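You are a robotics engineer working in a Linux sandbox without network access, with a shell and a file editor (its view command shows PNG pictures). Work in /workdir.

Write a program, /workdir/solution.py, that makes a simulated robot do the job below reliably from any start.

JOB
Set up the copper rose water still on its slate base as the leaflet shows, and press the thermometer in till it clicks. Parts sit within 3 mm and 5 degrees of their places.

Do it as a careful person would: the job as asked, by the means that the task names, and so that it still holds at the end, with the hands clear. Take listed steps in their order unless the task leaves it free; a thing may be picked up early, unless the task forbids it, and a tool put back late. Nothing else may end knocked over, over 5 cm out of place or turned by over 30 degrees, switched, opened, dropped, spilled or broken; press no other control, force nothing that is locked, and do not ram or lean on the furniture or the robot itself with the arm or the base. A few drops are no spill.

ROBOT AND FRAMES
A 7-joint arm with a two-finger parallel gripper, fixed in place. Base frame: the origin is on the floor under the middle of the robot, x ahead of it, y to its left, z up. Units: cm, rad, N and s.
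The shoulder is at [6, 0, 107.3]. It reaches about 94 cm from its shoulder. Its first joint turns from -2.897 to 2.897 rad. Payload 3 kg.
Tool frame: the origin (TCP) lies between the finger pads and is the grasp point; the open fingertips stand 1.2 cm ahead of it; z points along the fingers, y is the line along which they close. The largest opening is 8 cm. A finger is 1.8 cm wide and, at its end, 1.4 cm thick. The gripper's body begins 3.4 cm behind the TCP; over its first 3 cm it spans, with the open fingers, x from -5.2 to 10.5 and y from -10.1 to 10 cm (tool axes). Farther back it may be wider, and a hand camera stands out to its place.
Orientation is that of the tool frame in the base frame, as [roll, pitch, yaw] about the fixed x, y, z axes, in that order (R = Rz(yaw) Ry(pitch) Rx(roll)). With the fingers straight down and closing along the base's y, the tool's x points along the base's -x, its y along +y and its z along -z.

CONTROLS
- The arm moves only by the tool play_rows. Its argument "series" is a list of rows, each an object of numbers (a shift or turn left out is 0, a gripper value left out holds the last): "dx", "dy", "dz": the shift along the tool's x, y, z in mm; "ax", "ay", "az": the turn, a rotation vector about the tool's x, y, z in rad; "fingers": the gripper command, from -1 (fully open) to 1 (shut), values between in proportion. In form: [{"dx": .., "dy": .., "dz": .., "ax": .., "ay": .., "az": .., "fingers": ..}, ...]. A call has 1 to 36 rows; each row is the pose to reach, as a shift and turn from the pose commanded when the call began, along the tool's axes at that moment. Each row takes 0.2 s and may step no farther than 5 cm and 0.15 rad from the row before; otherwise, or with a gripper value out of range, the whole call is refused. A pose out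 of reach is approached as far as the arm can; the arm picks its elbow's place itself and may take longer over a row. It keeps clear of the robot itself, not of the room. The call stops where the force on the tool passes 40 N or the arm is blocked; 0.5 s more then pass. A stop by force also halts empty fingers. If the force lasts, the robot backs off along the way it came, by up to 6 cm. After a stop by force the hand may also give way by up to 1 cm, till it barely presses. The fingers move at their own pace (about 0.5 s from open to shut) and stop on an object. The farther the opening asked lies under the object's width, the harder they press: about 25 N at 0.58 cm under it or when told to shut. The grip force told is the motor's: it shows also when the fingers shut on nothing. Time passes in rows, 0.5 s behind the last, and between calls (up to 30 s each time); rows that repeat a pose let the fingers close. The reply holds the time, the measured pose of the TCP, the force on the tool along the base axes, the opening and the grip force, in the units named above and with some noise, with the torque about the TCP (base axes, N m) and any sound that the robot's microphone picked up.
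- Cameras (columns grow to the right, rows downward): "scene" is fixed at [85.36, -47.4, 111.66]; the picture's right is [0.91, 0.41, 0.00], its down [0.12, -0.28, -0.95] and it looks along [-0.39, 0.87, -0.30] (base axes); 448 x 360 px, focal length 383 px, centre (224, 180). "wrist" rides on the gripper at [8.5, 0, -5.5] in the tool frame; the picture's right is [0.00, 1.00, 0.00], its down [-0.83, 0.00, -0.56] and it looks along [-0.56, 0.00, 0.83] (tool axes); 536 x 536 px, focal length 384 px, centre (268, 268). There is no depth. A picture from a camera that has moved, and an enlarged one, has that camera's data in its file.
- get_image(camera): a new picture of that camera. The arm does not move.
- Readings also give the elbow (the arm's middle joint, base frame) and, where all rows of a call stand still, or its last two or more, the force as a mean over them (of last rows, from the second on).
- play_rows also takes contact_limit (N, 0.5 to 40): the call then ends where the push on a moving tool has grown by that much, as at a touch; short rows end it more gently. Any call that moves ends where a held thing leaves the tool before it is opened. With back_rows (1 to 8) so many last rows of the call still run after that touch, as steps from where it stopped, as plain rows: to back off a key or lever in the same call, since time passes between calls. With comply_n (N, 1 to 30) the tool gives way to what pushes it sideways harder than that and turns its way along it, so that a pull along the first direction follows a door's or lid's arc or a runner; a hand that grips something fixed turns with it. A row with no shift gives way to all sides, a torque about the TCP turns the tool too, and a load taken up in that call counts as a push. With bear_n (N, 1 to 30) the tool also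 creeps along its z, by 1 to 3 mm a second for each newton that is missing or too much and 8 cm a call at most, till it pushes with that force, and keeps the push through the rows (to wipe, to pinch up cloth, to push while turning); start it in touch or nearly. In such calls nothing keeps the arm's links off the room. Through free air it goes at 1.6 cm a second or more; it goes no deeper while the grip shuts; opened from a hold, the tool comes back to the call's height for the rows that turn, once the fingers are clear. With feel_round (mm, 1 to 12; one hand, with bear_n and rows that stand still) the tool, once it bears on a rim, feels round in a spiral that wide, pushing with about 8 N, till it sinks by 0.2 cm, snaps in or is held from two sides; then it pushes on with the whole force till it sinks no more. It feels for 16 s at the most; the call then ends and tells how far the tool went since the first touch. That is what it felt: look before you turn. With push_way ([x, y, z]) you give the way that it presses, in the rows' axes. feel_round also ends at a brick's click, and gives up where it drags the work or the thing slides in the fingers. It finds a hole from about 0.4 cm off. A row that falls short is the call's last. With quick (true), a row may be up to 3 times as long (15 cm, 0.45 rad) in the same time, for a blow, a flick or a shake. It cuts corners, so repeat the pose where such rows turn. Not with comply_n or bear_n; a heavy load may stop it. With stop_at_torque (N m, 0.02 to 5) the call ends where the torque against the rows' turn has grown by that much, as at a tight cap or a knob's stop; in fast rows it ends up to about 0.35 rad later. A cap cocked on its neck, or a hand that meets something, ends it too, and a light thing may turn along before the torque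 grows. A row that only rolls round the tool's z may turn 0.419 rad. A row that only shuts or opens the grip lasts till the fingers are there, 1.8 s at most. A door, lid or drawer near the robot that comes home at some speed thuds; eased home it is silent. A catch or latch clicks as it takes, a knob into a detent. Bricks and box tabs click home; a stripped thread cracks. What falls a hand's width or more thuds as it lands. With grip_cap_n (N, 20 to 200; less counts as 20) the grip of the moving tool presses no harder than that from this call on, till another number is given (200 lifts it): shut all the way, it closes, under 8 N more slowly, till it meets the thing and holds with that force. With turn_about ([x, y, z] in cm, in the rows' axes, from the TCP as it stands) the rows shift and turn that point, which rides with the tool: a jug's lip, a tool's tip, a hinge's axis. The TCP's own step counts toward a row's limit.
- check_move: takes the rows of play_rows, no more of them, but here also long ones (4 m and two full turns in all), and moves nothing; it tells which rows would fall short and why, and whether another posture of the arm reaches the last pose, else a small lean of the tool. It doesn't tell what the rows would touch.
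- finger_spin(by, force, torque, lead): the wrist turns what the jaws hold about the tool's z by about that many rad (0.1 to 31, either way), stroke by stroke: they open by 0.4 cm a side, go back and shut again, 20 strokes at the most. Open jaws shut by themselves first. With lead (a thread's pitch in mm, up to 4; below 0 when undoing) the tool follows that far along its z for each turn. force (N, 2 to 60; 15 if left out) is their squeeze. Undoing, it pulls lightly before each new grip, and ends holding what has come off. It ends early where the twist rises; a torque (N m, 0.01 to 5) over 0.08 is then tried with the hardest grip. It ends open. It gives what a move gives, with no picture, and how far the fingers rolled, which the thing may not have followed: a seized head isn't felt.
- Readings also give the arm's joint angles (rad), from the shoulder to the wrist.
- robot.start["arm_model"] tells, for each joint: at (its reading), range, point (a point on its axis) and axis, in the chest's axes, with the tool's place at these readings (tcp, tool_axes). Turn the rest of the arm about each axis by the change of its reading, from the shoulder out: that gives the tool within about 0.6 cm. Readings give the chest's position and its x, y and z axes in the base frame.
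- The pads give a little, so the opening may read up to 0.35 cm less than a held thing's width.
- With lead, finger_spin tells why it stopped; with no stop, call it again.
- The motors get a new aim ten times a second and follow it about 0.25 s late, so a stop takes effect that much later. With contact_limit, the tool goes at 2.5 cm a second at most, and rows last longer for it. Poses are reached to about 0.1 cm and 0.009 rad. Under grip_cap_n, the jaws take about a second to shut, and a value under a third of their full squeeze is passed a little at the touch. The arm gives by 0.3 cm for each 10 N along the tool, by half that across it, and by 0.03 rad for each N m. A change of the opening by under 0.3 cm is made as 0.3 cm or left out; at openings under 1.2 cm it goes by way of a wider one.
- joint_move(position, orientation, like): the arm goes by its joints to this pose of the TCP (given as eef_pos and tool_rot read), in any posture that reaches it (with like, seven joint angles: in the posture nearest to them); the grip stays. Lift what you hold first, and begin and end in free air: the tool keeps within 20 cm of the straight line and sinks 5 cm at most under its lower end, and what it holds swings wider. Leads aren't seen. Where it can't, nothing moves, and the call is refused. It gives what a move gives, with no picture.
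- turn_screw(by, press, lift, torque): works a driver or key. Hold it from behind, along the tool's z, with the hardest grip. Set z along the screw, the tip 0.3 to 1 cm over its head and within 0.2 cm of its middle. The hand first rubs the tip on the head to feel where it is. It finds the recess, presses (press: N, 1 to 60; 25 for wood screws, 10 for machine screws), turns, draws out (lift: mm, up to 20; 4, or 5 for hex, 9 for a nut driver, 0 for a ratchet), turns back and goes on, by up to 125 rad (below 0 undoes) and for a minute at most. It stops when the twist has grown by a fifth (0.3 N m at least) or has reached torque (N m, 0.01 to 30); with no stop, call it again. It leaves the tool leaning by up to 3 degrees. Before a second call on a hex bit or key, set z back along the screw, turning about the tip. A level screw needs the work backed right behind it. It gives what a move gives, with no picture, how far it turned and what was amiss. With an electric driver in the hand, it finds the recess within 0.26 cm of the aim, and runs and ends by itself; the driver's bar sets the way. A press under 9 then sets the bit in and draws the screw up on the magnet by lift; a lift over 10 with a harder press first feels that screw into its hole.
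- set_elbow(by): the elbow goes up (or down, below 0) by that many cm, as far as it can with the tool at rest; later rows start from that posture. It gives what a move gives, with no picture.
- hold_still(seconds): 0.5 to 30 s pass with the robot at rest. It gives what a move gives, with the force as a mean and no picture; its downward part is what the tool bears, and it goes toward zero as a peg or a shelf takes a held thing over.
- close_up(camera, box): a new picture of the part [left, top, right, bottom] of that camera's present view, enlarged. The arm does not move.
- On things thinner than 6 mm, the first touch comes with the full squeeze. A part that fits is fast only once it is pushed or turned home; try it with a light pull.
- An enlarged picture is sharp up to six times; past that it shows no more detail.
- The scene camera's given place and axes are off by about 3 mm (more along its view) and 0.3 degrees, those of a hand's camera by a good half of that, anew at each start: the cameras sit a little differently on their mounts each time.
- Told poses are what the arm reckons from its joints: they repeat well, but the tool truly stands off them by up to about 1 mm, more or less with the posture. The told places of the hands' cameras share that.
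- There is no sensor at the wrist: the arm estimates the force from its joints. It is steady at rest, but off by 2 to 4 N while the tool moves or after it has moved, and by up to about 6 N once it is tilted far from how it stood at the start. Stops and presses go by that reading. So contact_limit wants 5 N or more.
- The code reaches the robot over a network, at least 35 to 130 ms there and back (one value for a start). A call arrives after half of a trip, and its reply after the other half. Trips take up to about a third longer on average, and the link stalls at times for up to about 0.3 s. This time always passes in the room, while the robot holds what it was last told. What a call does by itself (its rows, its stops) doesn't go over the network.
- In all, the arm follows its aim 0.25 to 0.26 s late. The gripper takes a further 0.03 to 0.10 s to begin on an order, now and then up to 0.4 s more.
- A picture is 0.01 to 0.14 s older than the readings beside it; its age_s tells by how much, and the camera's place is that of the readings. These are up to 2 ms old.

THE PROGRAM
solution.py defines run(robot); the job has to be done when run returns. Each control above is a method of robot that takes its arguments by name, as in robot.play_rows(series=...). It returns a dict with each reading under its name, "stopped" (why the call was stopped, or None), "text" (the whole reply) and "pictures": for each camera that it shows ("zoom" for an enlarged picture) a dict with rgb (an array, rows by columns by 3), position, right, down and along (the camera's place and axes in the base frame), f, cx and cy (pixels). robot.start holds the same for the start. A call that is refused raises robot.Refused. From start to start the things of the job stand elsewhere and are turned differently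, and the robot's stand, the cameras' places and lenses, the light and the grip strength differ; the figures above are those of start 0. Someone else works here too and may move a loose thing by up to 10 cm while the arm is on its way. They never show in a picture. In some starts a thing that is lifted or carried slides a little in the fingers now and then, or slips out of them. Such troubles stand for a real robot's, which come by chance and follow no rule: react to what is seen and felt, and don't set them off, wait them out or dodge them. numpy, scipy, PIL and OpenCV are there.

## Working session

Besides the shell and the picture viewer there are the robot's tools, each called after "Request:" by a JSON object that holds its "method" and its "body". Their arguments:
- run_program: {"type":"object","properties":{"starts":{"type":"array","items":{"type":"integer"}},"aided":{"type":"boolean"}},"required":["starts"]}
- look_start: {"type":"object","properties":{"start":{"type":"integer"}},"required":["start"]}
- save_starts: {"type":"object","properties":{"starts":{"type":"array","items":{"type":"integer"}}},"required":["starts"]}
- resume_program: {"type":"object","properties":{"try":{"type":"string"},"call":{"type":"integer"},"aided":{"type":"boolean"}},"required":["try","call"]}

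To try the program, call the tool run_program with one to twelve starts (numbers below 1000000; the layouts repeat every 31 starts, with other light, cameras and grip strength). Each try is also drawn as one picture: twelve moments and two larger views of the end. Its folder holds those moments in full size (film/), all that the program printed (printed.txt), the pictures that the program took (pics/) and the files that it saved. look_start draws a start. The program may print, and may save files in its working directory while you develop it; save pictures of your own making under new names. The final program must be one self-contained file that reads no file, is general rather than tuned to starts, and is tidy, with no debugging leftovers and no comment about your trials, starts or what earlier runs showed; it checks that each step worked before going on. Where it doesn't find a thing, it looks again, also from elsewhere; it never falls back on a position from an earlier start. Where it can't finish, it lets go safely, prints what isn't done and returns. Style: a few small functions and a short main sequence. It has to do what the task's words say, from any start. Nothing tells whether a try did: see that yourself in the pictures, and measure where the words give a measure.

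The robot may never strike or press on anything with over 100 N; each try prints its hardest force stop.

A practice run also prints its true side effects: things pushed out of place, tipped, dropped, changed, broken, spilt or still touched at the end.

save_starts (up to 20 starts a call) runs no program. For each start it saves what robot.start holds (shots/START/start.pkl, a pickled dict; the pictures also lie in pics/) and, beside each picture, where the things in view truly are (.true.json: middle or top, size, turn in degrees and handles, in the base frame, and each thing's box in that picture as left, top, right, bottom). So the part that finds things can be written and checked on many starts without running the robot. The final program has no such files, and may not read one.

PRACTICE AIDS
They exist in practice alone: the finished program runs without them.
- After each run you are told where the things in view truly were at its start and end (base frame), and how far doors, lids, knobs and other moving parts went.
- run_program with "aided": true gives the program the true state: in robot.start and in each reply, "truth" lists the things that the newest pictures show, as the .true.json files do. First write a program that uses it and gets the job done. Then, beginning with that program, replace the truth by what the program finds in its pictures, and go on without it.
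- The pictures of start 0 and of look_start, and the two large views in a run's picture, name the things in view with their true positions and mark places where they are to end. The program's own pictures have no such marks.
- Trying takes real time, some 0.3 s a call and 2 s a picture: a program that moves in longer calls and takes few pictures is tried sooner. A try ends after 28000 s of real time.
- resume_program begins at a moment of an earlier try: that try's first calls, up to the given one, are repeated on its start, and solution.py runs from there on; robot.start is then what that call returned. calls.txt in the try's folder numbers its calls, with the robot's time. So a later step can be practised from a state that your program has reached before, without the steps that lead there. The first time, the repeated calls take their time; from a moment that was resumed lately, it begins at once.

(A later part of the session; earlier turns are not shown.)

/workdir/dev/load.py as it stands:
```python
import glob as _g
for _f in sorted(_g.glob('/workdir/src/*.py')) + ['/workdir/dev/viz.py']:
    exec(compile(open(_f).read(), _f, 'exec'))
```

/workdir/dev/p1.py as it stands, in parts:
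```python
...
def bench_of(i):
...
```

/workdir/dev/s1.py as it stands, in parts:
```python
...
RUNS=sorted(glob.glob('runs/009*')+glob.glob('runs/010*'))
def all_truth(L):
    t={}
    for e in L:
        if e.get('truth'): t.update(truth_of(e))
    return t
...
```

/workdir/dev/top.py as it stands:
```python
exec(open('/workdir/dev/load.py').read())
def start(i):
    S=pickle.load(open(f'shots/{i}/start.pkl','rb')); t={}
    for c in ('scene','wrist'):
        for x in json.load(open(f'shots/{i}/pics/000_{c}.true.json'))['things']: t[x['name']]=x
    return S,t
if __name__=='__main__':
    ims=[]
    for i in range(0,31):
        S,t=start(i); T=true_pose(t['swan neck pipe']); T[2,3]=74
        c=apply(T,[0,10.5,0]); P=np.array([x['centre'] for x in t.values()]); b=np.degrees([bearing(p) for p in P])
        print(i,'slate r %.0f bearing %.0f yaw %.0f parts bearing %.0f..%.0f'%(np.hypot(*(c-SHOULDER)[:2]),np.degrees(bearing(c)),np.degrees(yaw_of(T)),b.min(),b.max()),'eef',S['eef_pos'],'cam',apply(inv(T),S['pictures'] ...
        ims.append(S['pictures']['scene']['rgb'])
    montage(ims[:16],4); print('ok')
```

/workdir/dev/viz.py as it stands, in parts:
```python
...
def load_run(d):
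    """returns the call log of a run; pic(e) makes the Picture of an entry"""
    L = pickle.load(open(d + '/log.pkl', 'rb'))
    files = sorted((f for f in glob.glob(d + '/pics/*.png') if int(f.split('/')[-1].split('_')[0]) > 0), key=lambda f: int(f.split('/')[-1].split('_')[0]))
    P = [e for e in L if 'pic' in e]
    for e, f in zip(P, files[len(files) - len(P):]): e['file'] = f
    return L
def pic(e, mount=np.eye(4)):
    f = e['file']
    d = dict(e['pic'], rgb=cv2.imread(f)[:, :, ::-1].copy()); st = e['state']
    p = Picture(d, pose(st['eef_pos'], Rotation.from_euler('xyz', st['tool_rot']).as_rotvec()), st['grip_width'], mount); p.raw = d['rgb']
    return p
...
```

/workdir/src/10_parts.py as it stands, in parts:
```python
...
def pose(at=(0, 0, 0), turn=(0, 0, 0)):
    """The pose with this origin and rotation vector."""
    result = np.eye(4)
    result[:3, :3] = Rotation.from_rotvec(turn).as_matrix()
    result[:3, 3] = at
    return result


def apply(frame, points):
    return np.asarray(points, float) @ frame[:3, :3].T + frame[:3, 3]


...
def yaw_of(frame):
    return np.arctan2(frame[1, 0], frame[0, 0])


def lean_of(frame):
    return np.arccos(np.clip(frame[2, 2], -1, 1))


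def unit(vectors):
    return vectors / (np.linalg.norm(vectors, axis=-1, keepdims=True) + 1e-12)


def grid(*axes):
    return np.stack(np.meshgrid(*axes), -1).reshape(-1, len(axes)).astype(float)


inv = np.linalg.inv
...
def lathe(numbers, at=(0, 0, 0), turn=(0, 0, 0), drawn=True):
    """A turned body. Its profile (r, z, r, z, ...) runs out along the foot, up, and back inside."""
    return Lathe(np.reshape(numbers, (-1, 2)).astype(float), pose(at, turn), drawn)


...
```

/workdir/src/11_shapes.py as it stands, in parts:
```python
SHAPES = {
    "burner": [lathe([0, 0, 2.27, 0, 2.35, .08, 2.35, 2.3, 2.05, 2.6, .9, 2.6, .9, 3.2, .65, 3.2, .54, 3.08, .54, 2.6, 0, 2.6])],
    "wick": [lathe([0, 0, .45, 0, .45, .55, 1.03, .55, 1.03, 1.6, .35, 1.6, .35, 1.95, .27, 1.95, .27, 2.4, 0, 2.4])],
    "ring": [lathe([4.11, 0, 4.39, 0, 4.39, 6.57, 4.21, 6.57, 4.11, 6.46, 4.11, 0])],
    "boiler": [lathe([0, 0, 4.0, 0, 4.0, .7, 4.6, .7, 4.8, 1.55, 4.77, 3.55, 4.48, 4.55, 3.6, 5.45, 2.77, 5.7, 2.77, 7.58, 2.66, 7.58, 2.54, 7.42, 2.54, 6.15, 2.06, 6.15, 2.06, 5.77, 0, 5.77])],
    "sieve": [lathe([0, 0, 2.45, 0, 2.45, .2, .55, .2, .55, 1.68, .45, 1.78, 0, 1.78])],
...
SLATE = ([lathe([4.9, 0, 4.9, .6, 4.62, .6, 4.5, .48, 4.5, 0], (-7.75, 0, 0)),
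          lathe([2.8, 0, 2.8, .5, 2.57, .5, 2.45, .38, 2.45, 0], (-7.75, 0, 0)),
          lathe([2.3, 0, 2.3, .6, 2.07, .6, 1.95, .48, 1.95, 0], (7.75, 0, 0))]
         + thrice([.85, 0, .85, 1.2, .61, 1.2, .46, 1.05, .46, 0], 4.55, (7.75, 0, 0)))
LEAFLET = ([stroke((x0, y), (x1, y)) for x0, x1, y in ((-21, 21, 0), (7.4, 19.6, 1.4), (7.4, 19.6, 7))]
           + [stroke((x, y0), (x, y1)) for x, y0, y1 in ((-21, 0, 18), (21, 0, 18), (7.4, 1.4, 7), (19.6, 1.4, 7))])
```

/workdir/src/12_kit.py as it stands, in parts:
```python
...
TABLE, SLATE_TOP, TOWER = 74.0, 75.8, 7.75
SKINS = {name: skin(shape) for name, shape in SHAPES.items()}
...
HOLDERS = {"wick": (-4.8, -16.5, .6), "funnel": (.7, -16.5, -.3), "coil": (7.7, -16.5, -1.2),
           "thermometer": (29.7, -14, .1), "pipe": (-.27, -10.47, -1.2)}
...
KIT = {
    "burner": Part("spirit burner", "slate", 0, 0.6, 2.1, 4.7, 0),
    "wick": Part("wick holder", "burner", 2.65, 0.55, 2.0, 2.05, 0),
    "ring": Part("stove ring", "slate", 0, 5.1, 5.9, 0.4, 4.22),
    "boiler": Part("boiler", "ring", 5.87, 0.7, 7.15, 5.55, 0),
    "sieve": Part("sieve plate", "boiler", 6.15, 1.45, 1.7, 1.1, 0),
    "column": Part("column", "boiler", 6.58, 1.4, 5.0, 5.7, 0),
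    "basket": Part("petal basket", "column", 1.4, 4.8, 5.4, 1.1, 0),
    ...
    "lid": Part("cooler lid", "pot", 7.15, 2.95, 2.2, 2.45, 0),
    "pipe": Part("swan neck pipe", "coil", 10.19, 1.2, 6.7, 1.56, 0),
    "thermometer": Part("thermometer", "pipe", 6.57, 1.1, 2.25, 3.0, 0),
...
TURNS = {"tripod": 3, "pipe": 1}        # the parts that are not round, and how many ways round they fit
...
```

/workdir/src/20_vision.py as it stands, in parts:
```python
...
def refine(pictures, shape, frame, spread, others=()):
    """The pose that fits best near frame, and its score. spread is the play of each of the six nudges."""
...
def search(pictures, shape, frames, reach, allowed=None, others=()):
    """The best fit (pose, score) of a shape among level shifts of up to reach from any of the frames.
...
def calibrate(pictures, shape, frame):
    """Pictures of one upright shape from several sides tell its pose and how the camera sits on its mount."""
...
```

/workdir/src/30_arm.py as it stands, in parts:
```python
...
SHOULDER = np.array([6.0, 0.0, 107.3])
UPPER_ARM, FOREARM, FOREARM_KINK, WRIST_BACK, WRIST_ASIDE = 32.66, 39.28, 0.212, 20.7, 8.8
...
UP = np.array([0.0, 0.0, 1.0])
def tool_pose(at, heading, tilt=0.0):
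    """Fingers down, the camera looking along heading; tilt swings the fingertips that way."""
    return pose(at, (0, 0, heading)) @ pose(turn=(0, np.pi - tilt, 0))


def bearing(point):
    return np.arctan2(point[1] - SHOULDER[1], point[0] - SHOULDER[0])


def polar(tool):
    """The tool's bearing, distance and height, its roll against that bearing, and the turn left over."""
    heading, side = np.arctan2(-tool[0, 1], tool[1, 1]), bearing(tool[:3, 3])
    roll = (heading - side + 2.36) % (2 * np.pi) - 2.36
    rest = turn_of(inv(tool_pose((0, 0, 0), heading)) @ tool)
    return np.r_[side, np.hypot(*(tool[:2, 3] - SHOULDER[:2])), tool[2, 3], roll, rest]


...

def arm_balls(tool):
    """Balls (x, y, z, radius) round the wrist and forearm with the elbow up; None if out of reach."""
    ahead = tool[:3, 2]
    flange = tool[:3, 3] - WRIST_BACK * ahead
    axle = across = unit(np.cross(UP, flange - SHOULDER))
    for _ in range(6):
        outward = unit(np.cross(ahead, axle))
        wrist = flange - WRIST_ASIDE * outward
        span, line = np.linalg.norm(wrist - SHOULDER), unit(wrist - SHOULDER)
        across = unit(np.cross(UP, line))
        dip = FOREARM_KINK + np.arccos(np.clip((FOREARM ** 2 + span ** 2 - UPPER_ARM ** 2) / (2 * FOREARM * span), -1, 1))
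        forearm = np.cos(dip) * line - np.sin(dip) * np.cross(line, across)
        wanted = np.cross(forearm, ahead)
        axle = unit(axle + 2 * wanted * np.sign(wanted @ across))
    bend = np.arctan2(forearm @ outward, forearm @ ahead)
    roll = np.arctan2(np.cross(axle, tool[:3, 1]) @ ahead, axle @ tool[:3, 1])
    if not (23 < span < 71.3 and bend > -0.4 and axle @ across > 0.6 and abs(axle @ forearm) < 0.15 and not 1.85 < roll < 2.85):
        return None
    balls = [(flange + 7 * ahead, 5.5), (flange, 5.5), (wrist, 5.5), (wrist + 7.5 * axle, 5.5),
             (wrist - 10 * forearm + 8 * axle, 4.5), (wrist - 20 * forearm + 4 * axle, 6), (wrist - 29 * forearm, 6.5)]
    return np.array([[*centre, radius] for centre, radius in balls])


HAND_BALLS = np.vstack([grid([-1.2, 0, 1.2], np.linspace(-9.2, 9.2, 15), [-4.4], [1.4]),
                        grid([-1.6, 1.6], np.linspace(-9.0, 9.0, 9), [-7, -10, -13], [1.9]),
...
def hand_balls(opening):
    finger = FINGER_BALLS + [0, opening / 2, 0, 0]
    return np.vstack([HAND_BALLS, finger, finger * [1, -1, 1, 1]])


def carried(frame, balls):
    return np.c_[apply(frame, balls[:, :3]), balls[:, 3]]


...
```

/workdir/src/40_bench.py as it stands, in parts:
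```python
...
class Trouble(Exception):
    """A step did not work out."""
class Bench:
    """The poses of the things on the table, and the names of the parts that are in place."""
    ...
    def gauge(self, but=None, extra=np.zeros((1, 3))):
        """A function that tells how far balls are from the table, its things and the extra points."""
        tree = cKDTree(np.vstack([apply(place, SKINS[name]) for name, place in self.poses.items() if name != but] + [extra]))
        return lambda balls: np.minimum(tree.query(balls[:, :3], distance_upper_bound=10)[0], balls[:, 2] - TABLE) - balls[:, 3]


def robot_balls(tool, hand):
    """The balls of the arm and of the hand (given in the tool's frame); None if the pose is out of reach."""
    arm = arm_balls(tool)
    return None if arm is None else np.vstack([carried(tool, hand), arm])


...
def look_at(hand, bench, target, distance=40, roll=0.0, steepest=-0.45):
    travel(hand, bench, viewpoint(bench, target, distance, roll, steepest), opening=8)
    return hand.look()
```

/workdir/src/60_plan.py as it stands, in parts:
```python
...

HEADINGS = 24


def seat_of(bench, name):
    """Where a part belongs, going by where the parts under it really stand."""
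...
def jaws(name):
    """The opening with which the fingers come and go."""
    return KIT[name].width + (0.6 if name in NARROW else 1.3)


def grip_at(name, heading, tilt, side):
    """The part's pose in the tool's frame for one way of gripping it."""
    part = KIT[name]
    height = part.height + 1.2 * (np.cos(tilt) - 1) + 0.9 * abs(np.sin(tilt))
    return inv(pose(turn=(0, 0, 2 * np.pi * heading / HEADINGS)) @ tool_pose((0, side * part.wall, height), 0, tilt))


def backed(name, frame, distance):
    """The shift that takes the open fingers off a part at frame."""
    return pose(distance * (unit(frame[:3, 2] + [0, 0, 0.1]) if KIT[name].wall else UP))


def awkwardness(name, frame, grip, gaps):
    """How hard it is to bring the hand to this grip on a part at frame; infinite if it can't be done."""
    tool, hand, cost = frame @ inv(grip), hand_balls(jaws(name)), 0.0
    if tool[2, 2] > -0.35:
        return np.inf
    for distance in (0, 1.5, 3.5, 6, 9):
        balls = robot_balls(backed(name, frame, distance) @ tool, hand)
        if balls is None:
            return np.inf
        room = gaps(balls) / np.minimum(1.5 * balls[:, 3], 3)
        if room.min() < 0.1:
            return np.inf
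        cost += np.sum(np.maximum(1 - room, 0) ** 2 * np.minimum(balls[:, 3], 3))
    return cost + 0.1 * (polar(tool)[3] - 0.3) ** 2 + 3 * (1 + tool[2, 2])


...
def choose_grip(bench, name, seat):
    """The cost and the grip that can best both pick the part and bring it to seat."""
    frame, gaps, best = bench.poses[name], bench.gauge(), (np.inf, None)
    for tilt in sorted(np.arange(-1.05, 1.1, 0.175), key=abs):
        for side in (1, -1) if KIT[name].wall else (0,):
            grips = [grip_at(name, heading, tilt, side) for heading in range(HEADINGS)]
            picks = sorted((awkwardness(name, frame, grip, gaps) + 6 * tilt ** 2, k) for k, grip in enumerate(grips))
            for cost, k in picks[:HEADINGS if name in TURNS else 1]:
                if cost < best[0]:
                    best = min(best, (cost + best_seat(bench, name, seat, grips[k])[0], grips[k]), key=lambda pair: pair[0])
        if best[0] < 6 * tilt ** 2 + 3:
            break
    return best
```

```bash
cd /workdir; cat > dev/k1.py <<'EOF'
exec(open('/workdir/dev/s1.py').read().split("if __name__")[0])
M=pickle.load(open('shots/0/start.pkl','rb'))['arm_model']
print(M if not isinstance(M,dict) else json.dumps(M)[:1800])
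L=load_run('runs/010_start9')+load_run('runs/008_start23')[:30]
for e in L:
    if 'pic' in e:
        st=e['state']; T=pose(st['eef_pos'],Rotation.from_euler('xyz',st['tool_rot']).as_rotvec())
        print(polar(T).round(2),np.array(st['joint angles']).round(2),st['elbow'])
EOF
python3 dev/k1.py
```

```text
{"at": [0.12479, -0.32638, 0.00733, 2.44189, 0.00227, 1.02538, 0.1309], "range": [[-2.86234, 2.86234], [-1.72788, 1.72788], [-2.86234, 2.86234], [0.10472, 3.03687], [-2.86234, 2.86234], [-0.57596, 3.12414], [-3.64774, 2.07694]], "point": [[6.0, 0.0, 0.0], [6.0, 0.0, 0.0], [-4.05, -1.26, 29.93], [3.69, -0.23, 32.58], [40.49, 4.62, 19.74], [40.49, 4.62, 19.74], [49.23, 5.76, 9.04]], "axis": [[0.0, 0.0, 1.0], [-0.1244, 0.9922, 0.0], [-0.3182, -0.0399, 0.9472], [-0.1313, 0.9913, -0.0024], [0.8481, 0.1111, -0.5181], [-0.1301, 0.9915, -0.0004], [0.0008, -0.0003, -1.0]], "slides": [false, false, false, false, false, false, false], "tcp": [49.23, 5.76, -0.96], "tool_axes": [[-1.0, 0.0004, -0.0008], [0.0004, 1.0, -0.0003], [0.0008, -0.0003, -1.0]]}
[  0.11  60.01 109.58  -0.     0.     0.45   0.  ] [ 0.27  0.48 -0.21  1.29  0.08  1.83 -0.05] [27.58, 4.18, 131.5]
[ -0.59  60.09 109.65   0.    -0.     0.45  -0.  ] [-0.22  0.53 -0.5   1.28  0.19  1.84 -0.14] [26.7, -8.79, 130.99]
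[-0.67 57.76 97.67 -1.61 -0.    0.14 -0.  ] [-0.01  0.26 -0.72  2.06  0.4   0.92  1.31] [20.01, -5.6, 136.29]
[-0.71 58.76 97.79  0.   -0.01  0.3  -0.  ] [-0.24  0.44 -0.54  1.74  0.22  1.33 -0.15] [24.2, -8.9, 132.91]
[-0.63 57.88 97.33  1.49  0.    0.46  0.  ] [-0.14  0.27 -0.39  2.01 -0.41  1.   -1.14] [21.3, -5.39, 135.6]
[-0.71 53.21 97.32  3.1  -0.    0.45 -0.  ] [-0.28 -0.02 -0.44  2.56 -0.13  0.16 -2.99] [11.62, -5.3, 139.01]
[  0.    65.52 107.62   0.01  -0.01   0.45  -0.  ] [ 0.07  0.76 -0.14  0.88  0.09  1.96 -0.04] [33.7, 0.93, 124.5]
[ -0.4   50.95 107.51   0.     0.     0.45   0.  ] [-0.05  0.18 -0.37  1.8   0.05  1.63 -0.04] [19.0, -3.7, 136.98]
[ -0.98  48.35 107.38   0.    -0.     0.45  -0.  ] [-0.36  0.11 -0.64  1.91  0.05  1.6  -0.05] [13.6, -8.1, 137.98]
[ -1.46  59.56 107.41   0.    -0.     0.45  -0.  ] [-0.89  0.58 -0.78  1.37  0.31  1.8  -0.22] [15.49, -20.9, 130.5]
[ -1.25  72.24 107.22  -0.01   0.     0.15   0.  ] [-0.92  0.83 -0.63  0.9   0.43  1.67 -0.16] [18.89, -25.2, 123.61]
[ -0.91  69.24 107.65  -0.     0.     0.3    0.  ] [-0.64  0.84 -0.57  0.83  0.38  1.85 -0.14] [26.09, -20.29, 123.09]
[ -0.54  66.13 107.24  -0.     0.     0.15   0.  ] [-0.13  0.51 -0.54  1.4   0.24  1.45 -0.14] [26.88, -7.0, 131.41]
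[ -0.23  71.87 106.05   0.     0.     0.     0.  ] [ 0.04  0.6  -0.39  1.28  0.22  1.31 -0.11] [30.28, -2.01, 129.1]
[ 0.75 47.2  94.31  0.    0.    0.   -0.  ] [ 0.47 -0.03  0.29  2.47  0.01  0.7  -0.01] [11.2, 5.2, 139.13]
[ 0.85 52.31 94.32 -1.67 -0.    0.   -0.  ] [ 0.47  0.11  0.37  2.3  -0.06  0.74  1.7 ] [14.61, 7.8, 137.8]
[ 0.66 52.31 94.28  1.66 -0.    0.   -0.  ] [ 0.32  0.12  0.34  2.3  -0.06  0.74 -1.62] [15.89, 6.2, 137.8]
[ 0.75 56.96 94.31  3.1  -0.   -0.    0.  ] [ 0.31  0.25  0.44  2.12 -0.15  0.8  -2.99] [19.2, 8.0, 136.08]
[  0.76  44.11 105.65   3.1   -0.     0.6   -0.  ] [ 0.51 -0.52  0.34  2.84  0.39  0.21 -3.37] [-3.0, -1.9, 138.61]
[  0.73  52.14 106.64   1.59   0.     0.3    0.  ] [-0.67 -0.43  1.38  2.17  0.15  1.04 -1.7 ] [1.71, 13.7, 136.59]
[  0.75  50.67 106.64   0.    -0.     0.3   -0.  ] [-1.05 -0.69  1.53  1.92  0.57  1.59 -0.47] [3.29, 21.3, 131.88]
[ 0.9  50.93 88.14 -0.15 -0.   -0.    0.  ] [-0.91 -0.82  1.8   2.28  1.05  0.96 -0.54] [-2.7, 24.2, 127.5]
[ 0.87 52.19 88.12  1.45 -0.    0.01 -0.  ] [-1.14 -0.54  2.03  2.28  0.73  0.75 -1.95] [4.72, 20.61, 132.59]
[ 0.9  53.97 88.14  2.96  0.   -0.   -0.  ] [-1.32 -0.46  2.22  2.23  0.57  0.71 -3.35] [7.71, 19.39, 133.48]
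[ 0.6  51.47 88.16  0.15  0.   -0.   -0.  ] [-1.24 -0.78  1.83  2.27  1.01  0.92 -0.82] [5.9, 25.01, 128.41]
[ 0.58 53.19 88.14  1.74 -0.    0.   -0.  ] [-1.49 -0.53  2.08  2.25  0.69  0.75 -2.22] [11.69, 19.91, 132.61]
[ 0.61 54.38 88.13  3.25  0.    0.   -0.  ] [-1.64 -0.45  2.25  2.22  0.56  0.71 -3.63] [13.59, 18.0, 133.49]
[ 1.62 47.7  92.07  1.57  0.    0.    0.  ] [-0.7  -0.05  2.33  2.47  0.05  0.64 -1.6 ] [4.31, 9.2, 138.61]
```

```bash
cd /workdir
python3 - <<'EOF'
s=open('src/30_arm.py').read()
a=s.index('def arm_balls('); b=s.index('HAND_BALLS =')
s=s[:a]+'''def arm_balls(tool):
    """Balls (x, y, z, radius) round the wrist and forearm with the elbow up; None if out of reach."""
    ahead = tool[:3, 2]
    flange = tool[:3, 3] - WRIST_BACK * ahead
    last_joint = np.linspace(-3.4, 1.8, 131)[:, None]
    axle = np.cos(last_joint) * tool[:3, 1] + np.sin(last_joint) * tool[:3, 0]
    outward = np.sin(last_joint) * tool[:3, 1] - np.cos(last_joint) * tool[:3, 0]
    wrist = flange - WRIST_ASIDE * outward
    span, line = np.linalg.norm(wrist - SHOULDER, axis=1, keepdims=True), unit(wrist - SHOULDER)
    under = unit(line * line[:, 2:] - UP)
    dip = FOREARM_KINK + np.arccos(np.clip((FOREARM ** 2 + span ** 2 - UPPER_ARM ** 2) / (2 * FOREARM * span), -1, 1))
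    forearm = np.cos(dip) * line + np.sin(dip) * under
    skew, twist = np.abs((axle * forearm).sum(1)), (axle * np.cross(line, under)).sum(1)
    k = np.argmin(skew + 0.1 * twist)
    bend = np.arctan2(forearm[k] @ outward[k], forearm[k] @ ahead)
    if not (23 < span[k] < 71.3 and bend > -0.35 and skew[k] < 0.04 and twist[k] < -0.3):
        return None
    wrist, axle, forearm = wrist[k], axle[k], forearm[k]
    centres = [flange + 7 * ahead, flange, wrist, wrist + 7.5 * axle, wrist - 10 * forearm + 8 * axle,
               wrist - 20 * forearm + 4 * axle, wrist - 29 * forearm]
    return np.c_[centres, [5.5, 5.5, 5.5, 5.5, 4.5, 6, 6.5]]


'''+s[b:]
open('/tmp/old_arm.py','w').write(open('src/30_arm.py').read())
open('src/30_arm.py','w').write(s)
s=open('src/60_plan.py').read()
s=s.replace('''def awkwardness(''','''def clear_of_part(name, grip):
    """Whether the open hand has room round the part itself."""
    balls = carried(inv(grip), hand_balls(jaws(name)))
    return (SURFACES[name].query(balls[:, :3], distance_upper_bound=4)[0] > 1.25 * balls[:, 3]).all()


def awkwardness(''')
s=s.replace('''    frame, gaps, best = bench.poses[name], bench.gauge(), (np.inf, None)''','''    frame, gaps, best = bench.poses[name], bench.gauge(name), (np.inf, None)''')
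s=s.replace('''for k, grip in enumerate(grips))
''','''for k, grip in enumerate(grips)
                           if clear_of_part(name, grip))
''')
s=s.replace("HEADINGS = 24\n","HEADINGS = 24\nSURFACES = {name: cKDTree(SKINS[name]) for name in KIT}\n")
open('src/60_plan.py','w').write(s)
EOF
cat > dev/k2.py <<'EOF'
exec(open('/workdir/dev/p1.py').read().split("if __name__=='__main__':\n  for")[0])
o={}; exec(open('src/10_parts.py').read()+open('/tmp/old_arm.py').read(),o)
for a in [((50,10,90),0,0),((50,10,90),1.5,0),((50,10,90),-1.4,.3),((50,10,90),3.1,-.5),((80,10,80),0.1,.5),((40,0,77),1.57,.78),((40,0,77),1.57,-.78),((40,0,77),-1.57,.78),((40,0,77),-1.57,-.78),((30,0,76),0,-.4)]:
    T=tool_pose(*a); A,B=arm_balls(T),o['arm_balls'](T)
    print(a,None if A is None else A[2:4,:3].round(1).tolist(),None if B is None else B[2:4,:3].round(1).tolist())
b=bench_of(0)
for n in list(KIT)[:14]: b.poses[n]=seat_of(b,n)
g=grip_at('pipe',0,0,0); gaps=b.gauge('pipe')
for F in (b.poses['pipe'],seat_of(b,'pipe')):
    print(awkwardness('pipe',F,g,gaps),clear_of_part('pipe',g)); B=robot_balls(F@inv(g),hand_balls(jaws('pipe'))); print(np.sort(gaps(B))[:5])
EOF
python3 dev/k2.py
```

```text
((50, 10, 90), 0, 0) None [[41.4, 8.0, 110.7], [39.8, 15.4, 110.7]]
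((50, 10, 90), 1.5, 0) None [[41.4, 8.0, 110.7], [39.8, 15.4, 110.7]]
((50, 10, 90), -1.4, 0.3) None None
((50, 10, 90), 3.1, -0.5) None None
((80, 10, 80), 0.1, 0.5) None [[62.6, 7.1, 94.0], [61.0, 14.4, 93.5]]
((40, 0, 77), 1.57, 0.78) None None
((40, 0, 77), 1.57, -0.78) None None
((40, 0, 77), -1.57, 0.78) None None
((40, 0, 77), -1.57, -0.78) None None
((30, 0, 76), 0, -0.4) None [[30.0, 0.0, 98.5], [30.0, 7.5, 98.5]]
inf TrueTraceback (most recent call last):
  File "/workdir/dev/k2.py", line 10, in <module>
    print(awkwardness('pipe',F,g,gaps),clear_of_part('pipe',g)); B=robot_balls(F@inv(g),hand_balls(jaws('pipe'))); print(np.sort(gaps(B))[:5])
                                                                                                                                 ~~~~^^^
  File "/workdir/src/40_bench.py", line 22, in <lambda>
    return lambda balls: np.minimum(tree.query(balls[:, :3], distance_upper_bound=10)[0], balls[:, 2] - TABLE) - balls[:, 3]
                                               ~~~~~^^^^^^^
TypeError: 'NoneType' object is not subscriptable
```

```bash
cd /workdir; sed -i 's/k = np.argmin(skew + 0.1 \* twist)/k = np.argmin(skew - 0.1 * twist)/; s/twist\[k\] < -0.3/twist[k] > 0.3/' src/30_arm.py; python3 dev/k2.py; export OMP_NUM_THREADS=1 OPENBLAS_NUM_THREADS=1; timeout 560 python3 dev/p1.py 0 > /tmp/a.txt 2>&1 & timeout 560 python3 dev/p1.py 1 > /tmp/b.txt 2>&1; wait; cat /tmp/a.txt /tmp/b.txt
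```

```text
((50, 10, 90), 0, 0) [[41.5, 7.9, 110.7], [39.7, 15.2, 110.7]] [[41.4, 8.0, 110.7], [39.8, 15.4, 110.7]]
((50, 10, 90), 1.5, 0) [[41.4, 8.1, 110.7], [39.8, 15.4, 110.7]] [[41.4, 8.0, 110.7], [39.8, 15.4, 110.7]]
((50, 10, 90), -1.4, 0.3) None None
((50, 10, 90), 3.1, -0.5) None None
((80, 10, 80), 0.1, 0.5) [[62.7, 6.9, 94.0], [60.9, 14.1, 93.4]] [[62.6, 7.1, 94.0], [61.0, 14.4, 93.5]]
((40, 0, 77), 1.57, 0.78) [[38.1, -8.5, 97.8], [45.4, -7.3, 98.9]] None
((40, 0, 77), 1.57, -0.78) [[37.9, 8.5, 97.7], [30.6, 9.8, 96.5]] None
((40, 0, 77), -1.57, 0.78) [[38.1, 8.4, 97.8], [30.8, 9.6, 96.6]] None
((40, 0, 77), -1.57, -0.78) [[37.9, -8.5, 97.7], [45.2, -7.2, 99.0]] None
((30, 0, 76), 0, -0.4) [[30.0, 0.0, 98.5], [30.0, 7.5, 98.5]] [[30.0, 0.0, 98.5], [30.0, 7.5, 98.5]]
32.6576958209086 True
[0.306 0.418 0.666 0.677 0.689]
0.3379152755978485 True
[6.294 6.294 6.424 6.424 6.646]
0  pipe(r52) c33 t0; 4s
2  lid(r74) c0 t10; pipe(r43) c33 t0; 5s
4  wick(r43) c2 t10; boiler(r81) c1 t10; bottle(r52) c2 t10; lid(r87) c3 t30; pipe(r50) c33 t0; 6s
6  funnel(r65) c1 t20; pipe(r43) c33 t0; 5s
8  wick(r36) c2 t10; bottle(r68) c0 t10; pipe(r42) c33 t0; 5s
10  funnel(r70) c3 t20; lid(r84) c2 t20; pipe(r47) c33 t0; 5s
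12  pipe(r42) c33 t0; 5s
14  boiler(r82) c1 t10; column(r82) c1 t10; pipe(r55) c33 t0; 5s
16  wick(r30) c3 t10; sieve(r24) c17 t30; funnel(r32) c0 t10; pipe(r37) c33 t0; 5s
18  lid(r57) c1 t10; pipe(r40) c33 t0; 6s
20  helmet(r88) c3 t30; pipe(r47) c33 t0; 5s
22  boiler(r81) c1 t10; column(r80) c1 t10; pipe(r49) c33 t0; 5s
24  sieve(r73) c4 t10; column(r80) c1 t10; bottle(r55) c4 t20; pipe(r48) c33 t0; 7s
26  funnel(r31) c0 t10; coil(r40) cinf t0; pipe(r42) c33 t0; 5s
28  column(r83) c1 t10; lid(r78) c1 t10; pipe(r53) c33 t0; 5s
30  column(r89) cinf t0; funnel(r75) c3 t10; pipe(r47) c33 t0; 5s
1  burner(r60) c1 t10; funnel(r32) c0 t10; pipe(r42) c33 t0; 5s
3  boiler(r87) c3 t30; sieve(r45) c5 t10; column(r89) cinf t0; pipe(r57) c33 t0; 4s
5  funnel(r55) c11 t50; pipe(r52) c33 t0; 4s
7  pipe(r41) c33 t0; thermometer(r31) c0 t10; 5s
9  ring(r87) c5 t30; sieve(r51) c3 t10; pipe(r47) c33 t0; 6s
11  boiler(r87) c3 t30; column(r81) c1 t10; funnel(r72) c2 t10; pipe(r48) c33 t0; 5s
13  column(r85) c2 t20; pipe(r48) c33 t0; 5s
15  column(r85) c2 t20; bottle(r64) c5 t20; pipe(r53) c33 t0; thermometer(r85) c3 t30; 6s
17  column(r85) c2 t20; helmet(r82) c1 t10; pipe(r48) c33 t0; 5s
19  helmet(r85) c2 t20; pipe(r47) c33 t0; 5s
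21  wick(r43) c2 t10; boiler(r88) c3 t30; bottle(r42) c3 t10; pipe(r48) c33 t0; 6s
23  sieve(r34) c3 t10; funnel(r64) c1 t20; pipe(r42) c33 t0; 6s
25  sieve(r35) c3 t10; basket(r88) cinf t0; pipe(r45) c33 t0; 6s
27  wick(r38) c2 t10; column(r84) c2 t20; funnel(r31) c1 t10; pipe(r43) c33 t0; 5s
29  burner(r66) c1 t10; column(r85) c2 t20; funnel(r38) cinf t0; lid(r80) c1 t10; pipe(r50) c33 t0; 6s
```

```bash
cd /workdir
python3 - <<'EOF'
s=open('src/12_kit.py').read()
s=s.replace('10.19, 1.2, 6.7, 1.56','10.19, 1.2, 7.75, 1.56').replace('6.58, 1.4, 5.0, 5.7','6.58, 1.4, 5.2, 5.7')
open('src/12_kit.py','w').write(s)
s=open('src/60_plan.py').read()
a=s.index('def grip_at('); b=s.index('def backed(')
s=s[:a]+'''def grip_at(name, heading, tilt, side):
    """The part's pose in the tool's frame for one way of gripping it. A tilted hand stays back a little."""
    part = KIT[name]
    tool = tool_pose((0, side * part.wall, part.height), 0, tilt) @ pose((0, 0, -0.65 * abs(np.sin(tilt))))
    return inv(pose(turn=(0, 0, 2 * np.pi * heading / HEADINGS)) @ tool)


'''+s[b:]
s=s.replace("> 1.25 * balls[:, 3]).all()","> balls[:, 3] + 0.1).all()")
open('src/60_plan.py','w').write(s)
EOF
cat > src/50_find.py <<'EOF'
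# --------------------------------------------------------------------------------- finding things

SURE, LIKELY = 0.44, 0.3        # scores of a fit
EASIEST_FIRST = ("pipe", "ring", "boiler", "lid", "helmet", "pot", "column", "tripod", "bottle", "funnel", "coil",
                 "burner", "basket", "sieve", "thermometer", "wick")


def tiles(centre, radius):
    """Points 10 cm apart that cover the table's top up to radius from centre."""
    line = np.arange(-np.ceil(radius / 10 - 0.5), radius / 10 + 0.5) * 10
    return grid(centre[0] + line, centre[1] + line, [TABLE])


def find_slate(hand, bench):
    """Looks round for the slate, then from four sides at it, which also calibrates the camera."""
    start = bearing(hand.tool[:3, 3])
    for side in start + np.array([0, 0.7, -0.7, 1.3, -1.3, 0.35, -0.35, 1.0, -1.0]):
        spot = apply(pose(SHOULDER * [1, 1, 0], (0, 0, np.clip(side, -2.2, 2.2))), (56, 0, TABLE))
        frames = [pose((x, y, SLATE_TOP)) for x, y, _ in tiles(spot, 25)]
        rings, score = search([look_at(hand, bench, spot, 44)], [lathe(body.profile) for body in SLATE[:2]], frames, 5)
        if score > 0.5:
            turns = [rings @ pose(turn=(0, 0, angle)) @ pose((TOWER, 0, 0)) for angle in np.arange(0, 2 * np.pi, 0.02)]
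            slate, score = search([look_at(hand, bench, rings[:3, 3], 42)], SLATE[2:], turns, 0.2)
            if score > 0.4:
                break
    else:
        raise Trouble("the slate is nowhere to be seen")
    bench.poses["slate"] = pose((*slate[:2, 3], SLATE_TOP), (0, 0, yaw_of(slate)))
    bench.poses["leaflet"] = bench.poses["slate"] @ pose((0, 12, -1.8))
    pictures = [look_at(hand, bench, slate[:3, 3], 33, roll, 0) for roll in (-1.5, 3.1, 1.5, 0)]
    bench.poses["slate"], hand.mount = calibrate(pictures, SLATE, bench.poses["slate"])


def free_spots(bench, but):
    """A test of whether points are over the table and not within something that is known."""
    taken = cKDTree(np.vstack([apply(place, SKINS[name][::3])[:, :2] for name, place in bench.poses.items() if name != but]))

    def allowed(points):
        x, y, _ = apply(inv(bench.poses["slate"]), points).T
        return (np.abs(x) < 62) & (y > -25) & (y < 38) & (taken.query(points[:, :2], distance_upper_bound=1)[0] > 0.8)
    return allowed


def toppled(name):
    """The poses in which a part can lie on its side at the origin, turned every way."""
    middle = SKINS[name].mean(0)
    points, tilts = SKINS[name][::3] - middle, np.arange(0, np.pi, 0.02)
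    turns = Rotation.from_euler("zy", grid(np.arange(0, 2 * np.pi / TURNS[name], 0.035) if name in TURNS else [0], tilts))
    heights = -(points @ turns.as_matrix()[:, 2].T).min(0).reshape(len(tilts), -1)
    stable = (heights == minimum_filter(heights, 15, mode="wrap")) & (np.abs(tilts - 1.3) < 1)[:, None]
    rests = [pose((0, 0, heights.flat[k]), turns[int(k)].as_rotvec()) @ pose(-middle) for k in np.flatnonzero(stable)]
    step = 0.6 / np.linalg.norm(points, axis=1).max()
    return [pose(turn=(0, 0, angle)) @ rest for rest in rests for angle in np.arange(0, 2 * np.pi, step)]


def pick_out(pictures, bench, name, spots, lying):
    """The best fit of a part in its holder or round the spots, upright or else lying."""
    shape, allowed = SHAPES[name], free_spots(bench, name)
    if lying:
        rests = toppled(name)
        found = [search(pictures, shape, [pose(spot) @ rest for spot in spots for rest in rests], 5, allowed)]
    elif name == "tripod":
        ring, _ = search(pictures, shape[:1], [pose(spot) for spot in spots], 5, allowed)
        found = [search(pictures, shape, [ring @ pose(turn=(0, 0, angle)) for angle in np.arange(0, 2.1, 0.07)], 0.4)]
    else:
        found = [search(pictures, shape, [pose(spot) for spot in spots], 5, allowed)] if name != "pipe" else []
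    if name in HOLDERS:
        found.append(search(pictures, shape, [bench.poses["slate"] @ pose(HOLDERS[name])], 0.3))
    return max(found, key=lambda result: result[1])


def identify(pictures, bench, names, spots):
    """Enters in bench the named parts that the pictures show round the spots: first those that are plain to see."""
    guesses = {}
    for name in sorted(names, key=EASIEST_FIRST.index):
        frame, score = guesses[name] = pick_out(pictures, bench, name, spots, False)
        if score > ENOUGH.get(name, SURE):
            bench.poses[name] = frame
    for name in [name for name in guesses if name not in bench.poses]:
        frame, score = max((pick_out(pictures, bench, name, spots, lying) for lying in (False, True)), key=lambda result: result[1])
        if score > ENOUGH.get(name, LIKELY):
            bench.poses[name] = frame


def survey(hand, bench):
    """Looks over the whole table for the leaflet and for every part whose place is not known."""
    slate = bench.poses["slate"]
    for xs, ys, distance in (((-39, -13, 13, 39), (-14, 12), 40), ((-46, -23, 0, 23, 46), (-18, 1, 20), 33)):
        missing = [name for name in KIT if name not in bench.poses]
        if missing:
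            spots = [(x, y, 0) for k, y in enumerate(ys) for x in xs[::(-1) ** k]]
            pictures = [look_at(hand, bench, spot, distance) for spot in apply(slate, spots)]
            turns = [slate @ pose((0, 24, -1.8), (0, 0, angle)) for angle in np.arange(-0.4, 0.41, 0.025)]
            bench.poses["leaflet"], _ = search(pictures, LEAFLET, turns, 14)
            identify(pictures, bench, missing, tiles(slate[:3, 3], 65))

EOF
sed -i 's/^SURE, LIKELY = 0.44, 0.3 .*/SURE, LIKELY = 0.44, 0.33       # scores of a fit\nENOUGH = {"pipe": 0.2, "wick": 0.3, "coil": 0.36}       # the parts with few clear edges score less/' src/50_find.py
cat > dev/s6.py <<'EOF'
exec(open('/workdir/dev/s1.py').read().split("if __name__")[0])
import sys
cal=pickle.load(open('dev/cal.pkl','rb'))
if sys.argv[1]=='0':
  for n in KIT:
    R=toppled(n); print(n,len(R),sorted({round(np.degrees(lean_of(r))) for r in R}),end='; ')
  print()
for r in RUNS[int(sys.argv[1])::2]:
    S,m=cal[r]; L=load_run(r); E=[e for e in L if 'pic' in e]; sv=[pic(e,m) for e in E][6:]; tr=all_truth(L); t=time.time()
    b=Bench(); b.poses['slate']=S
    b.poses['leaflet'],s=search(sv,LEAFLET,[S@pose((0,24,-1.8),(0,0,a)) for a in np.arange(-.4,.41,.025)],14)
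    identify(sv,b,list(KIT),tiles(S[:3,3],65)); line='leaflet %.2f %s'%(s,(inv(S)@b.poses['leaflet'])[:2,3].round(1))
    for n in KIT:
        if n not in b.poses: line+=' %s MISSING'%n; continue
        F=b.poses[n]; e=np.linalg.norm((F-tr[n])[:3,3])
        line+=' %s %.2f%s'%(n,refine(sv,SHAPES[n],F,np.zeros(6))[1],'' if e<.25 else ' ERR%.1f lean %.0f'%(e,np.degrees(lean_of(F))))
    print(r,line,'%.0fs'%(time.time()-t),flush=True); pickle.dump(b.poses,open(r+'/poses.pkl','wb'))
EOF
export OMP_NUM_THREADS=1 OPENBLAS_NUM_THREADS=1; timeout 560 python3 dev/s6.py 0 > /tmp/a.txt 2>&1 & timeout 560 python3 dev/s6.py 1 > /tmp/b.txt 2>&1; wait; cat /tmp/a.txt /tmp/b.txt
```

```text
burner 29 [91]; wick 28 [46, 91]; ring 59 [91]; boiler 57 [119]; sieve 0 []; column 45 [89]; basket 76 [91, 131]; helmet 82 [61, 127]; bottle 39 [91]; funnel 30 [62]; tripod 111 [83]; pot 63 [89]; coil 61 [91]; lid 0 []; pipe 192 [91, 92]; thermometer 40 [53, 89]; 
Traceback (most recent call last):
  File "/workdir/dev/s6.py", line 12, in <module>
    identify(sv,b,list(KIT),tiles(S[:3,3],65)); line='leaflet %.2f %s'%(s,(inv(S)@b.poses['leaflet'])[:2,3].round(1))
    ~~~~~~~~^^^^^^^^^^^^^^^^^^^^^^^^^^^^^^^^^^
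  File "/workdir/src/50_find.py", line 81, in identify
    frame, score = max((pick_out(pictures, bench, name, spots, lying) for lying in (False, True)), key=lambda result: result[1])
                   ~~~^^^^^^^^^^^^^^^^^^^^^^^^^^^^^^^^^^^^^^^^^^^^^^^^^^^^^^^^^^^^^^^^^^^^^^^^^^^^^^^^^^^^^^^^^^^^^^^^^^^^^^^^^^
  File "/workdir/src/50_find.py", line 81, in <genexpr>
    frame, score = max((pick_out(pictures, bench, name, spots, lying) for lying in (False, True)), key=lambda result: result[1])
                        ~~~~~~~~^^^^^^^^^^^^^^^^^^^^^^^^^^^^^^^^^^^^^
  File "/workdir/src/50_find.py", line 62, in pick_out
    found = [search(pictures, shape, [pose(spot) @ rest for spot in spots for rest in rests], 5, allowed)]
             ~~~~~~^^^^^^^^^^^^^^^^^^^^^^^^^^^^^^^^^^^^^^^^^^^^^^^^^^^^^^^^^^^^^^^^^^^^^^^^^^^^^^^^^^^^^^
  File "/workdir/src/20_vision.py", line 225, in search
    return max(found, key=lambda result: result[1], default=(frames[0], 0))
                                                             ~~~~~~^^^
IndexError: list index out of range
Traceback (most recent call last):
  File "/workdir/dev/s6.py", line 12, in <module>
    identify(sv,b,list(KIT),tiles(S[:3,3],65)); line='leaflet %.2f %s'%(s,(inv(S)@b.poses['leaflet'])[:2,3].round(1))
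    ~~~~~~~~^^^^^^^^^^^^^^^^^^^^^^^^^^^^^^^^^^
  File "/workdir/src/50_find.py", line 81, in identify
    frame, score = max((pick_out(pictures, bench, name, spots, lying) for lying in (False, True)), key=lambda result: result[1])
                   ~~~^^^^^^^^^^^^^^^^^^^^^^^^^^^^^^^^^^^^^^^^^^^^^^^^^^^^^^^^^^^^^^^^^^^^^^^^^^^^^^^^^^^^^^^^^^^^^^^^^^^^^^^^^^
  File "/workdir/src/50_find.py", line 81, in <genexpr>
    frame, score = max((pick_out(pictures, bench, name, spots, lying) for lying in (False, True)), key=lambda result: result[1])
                        ~~~~~~~~^^^^^^^^^^^^^^^^^^^^^^^^^^^^^^^^^^^^^
  File "/workdir/src/50_find.py", line 62, in pick_out
    found = [search(pictures, shape, [pose(spot) @ rest for spot in spots for rest in rests], 5, allowed)]
             ~~~~~~^^^^^^^^^^^^^^^^^^^^^^^^^^^^^^^^^^^^^^^^^^^^^^^^^^^^^^^^^^^^^^^^^^^^^^^^^^^^^^^^^^^^^^
  File "/workdir/src/20_vision.py", line 225, in search
    return max(found, key=lambda result: result[1], default=(frames[0], 0))
                                                             ~~~~~~^^^
IndexError: list index out of range
```

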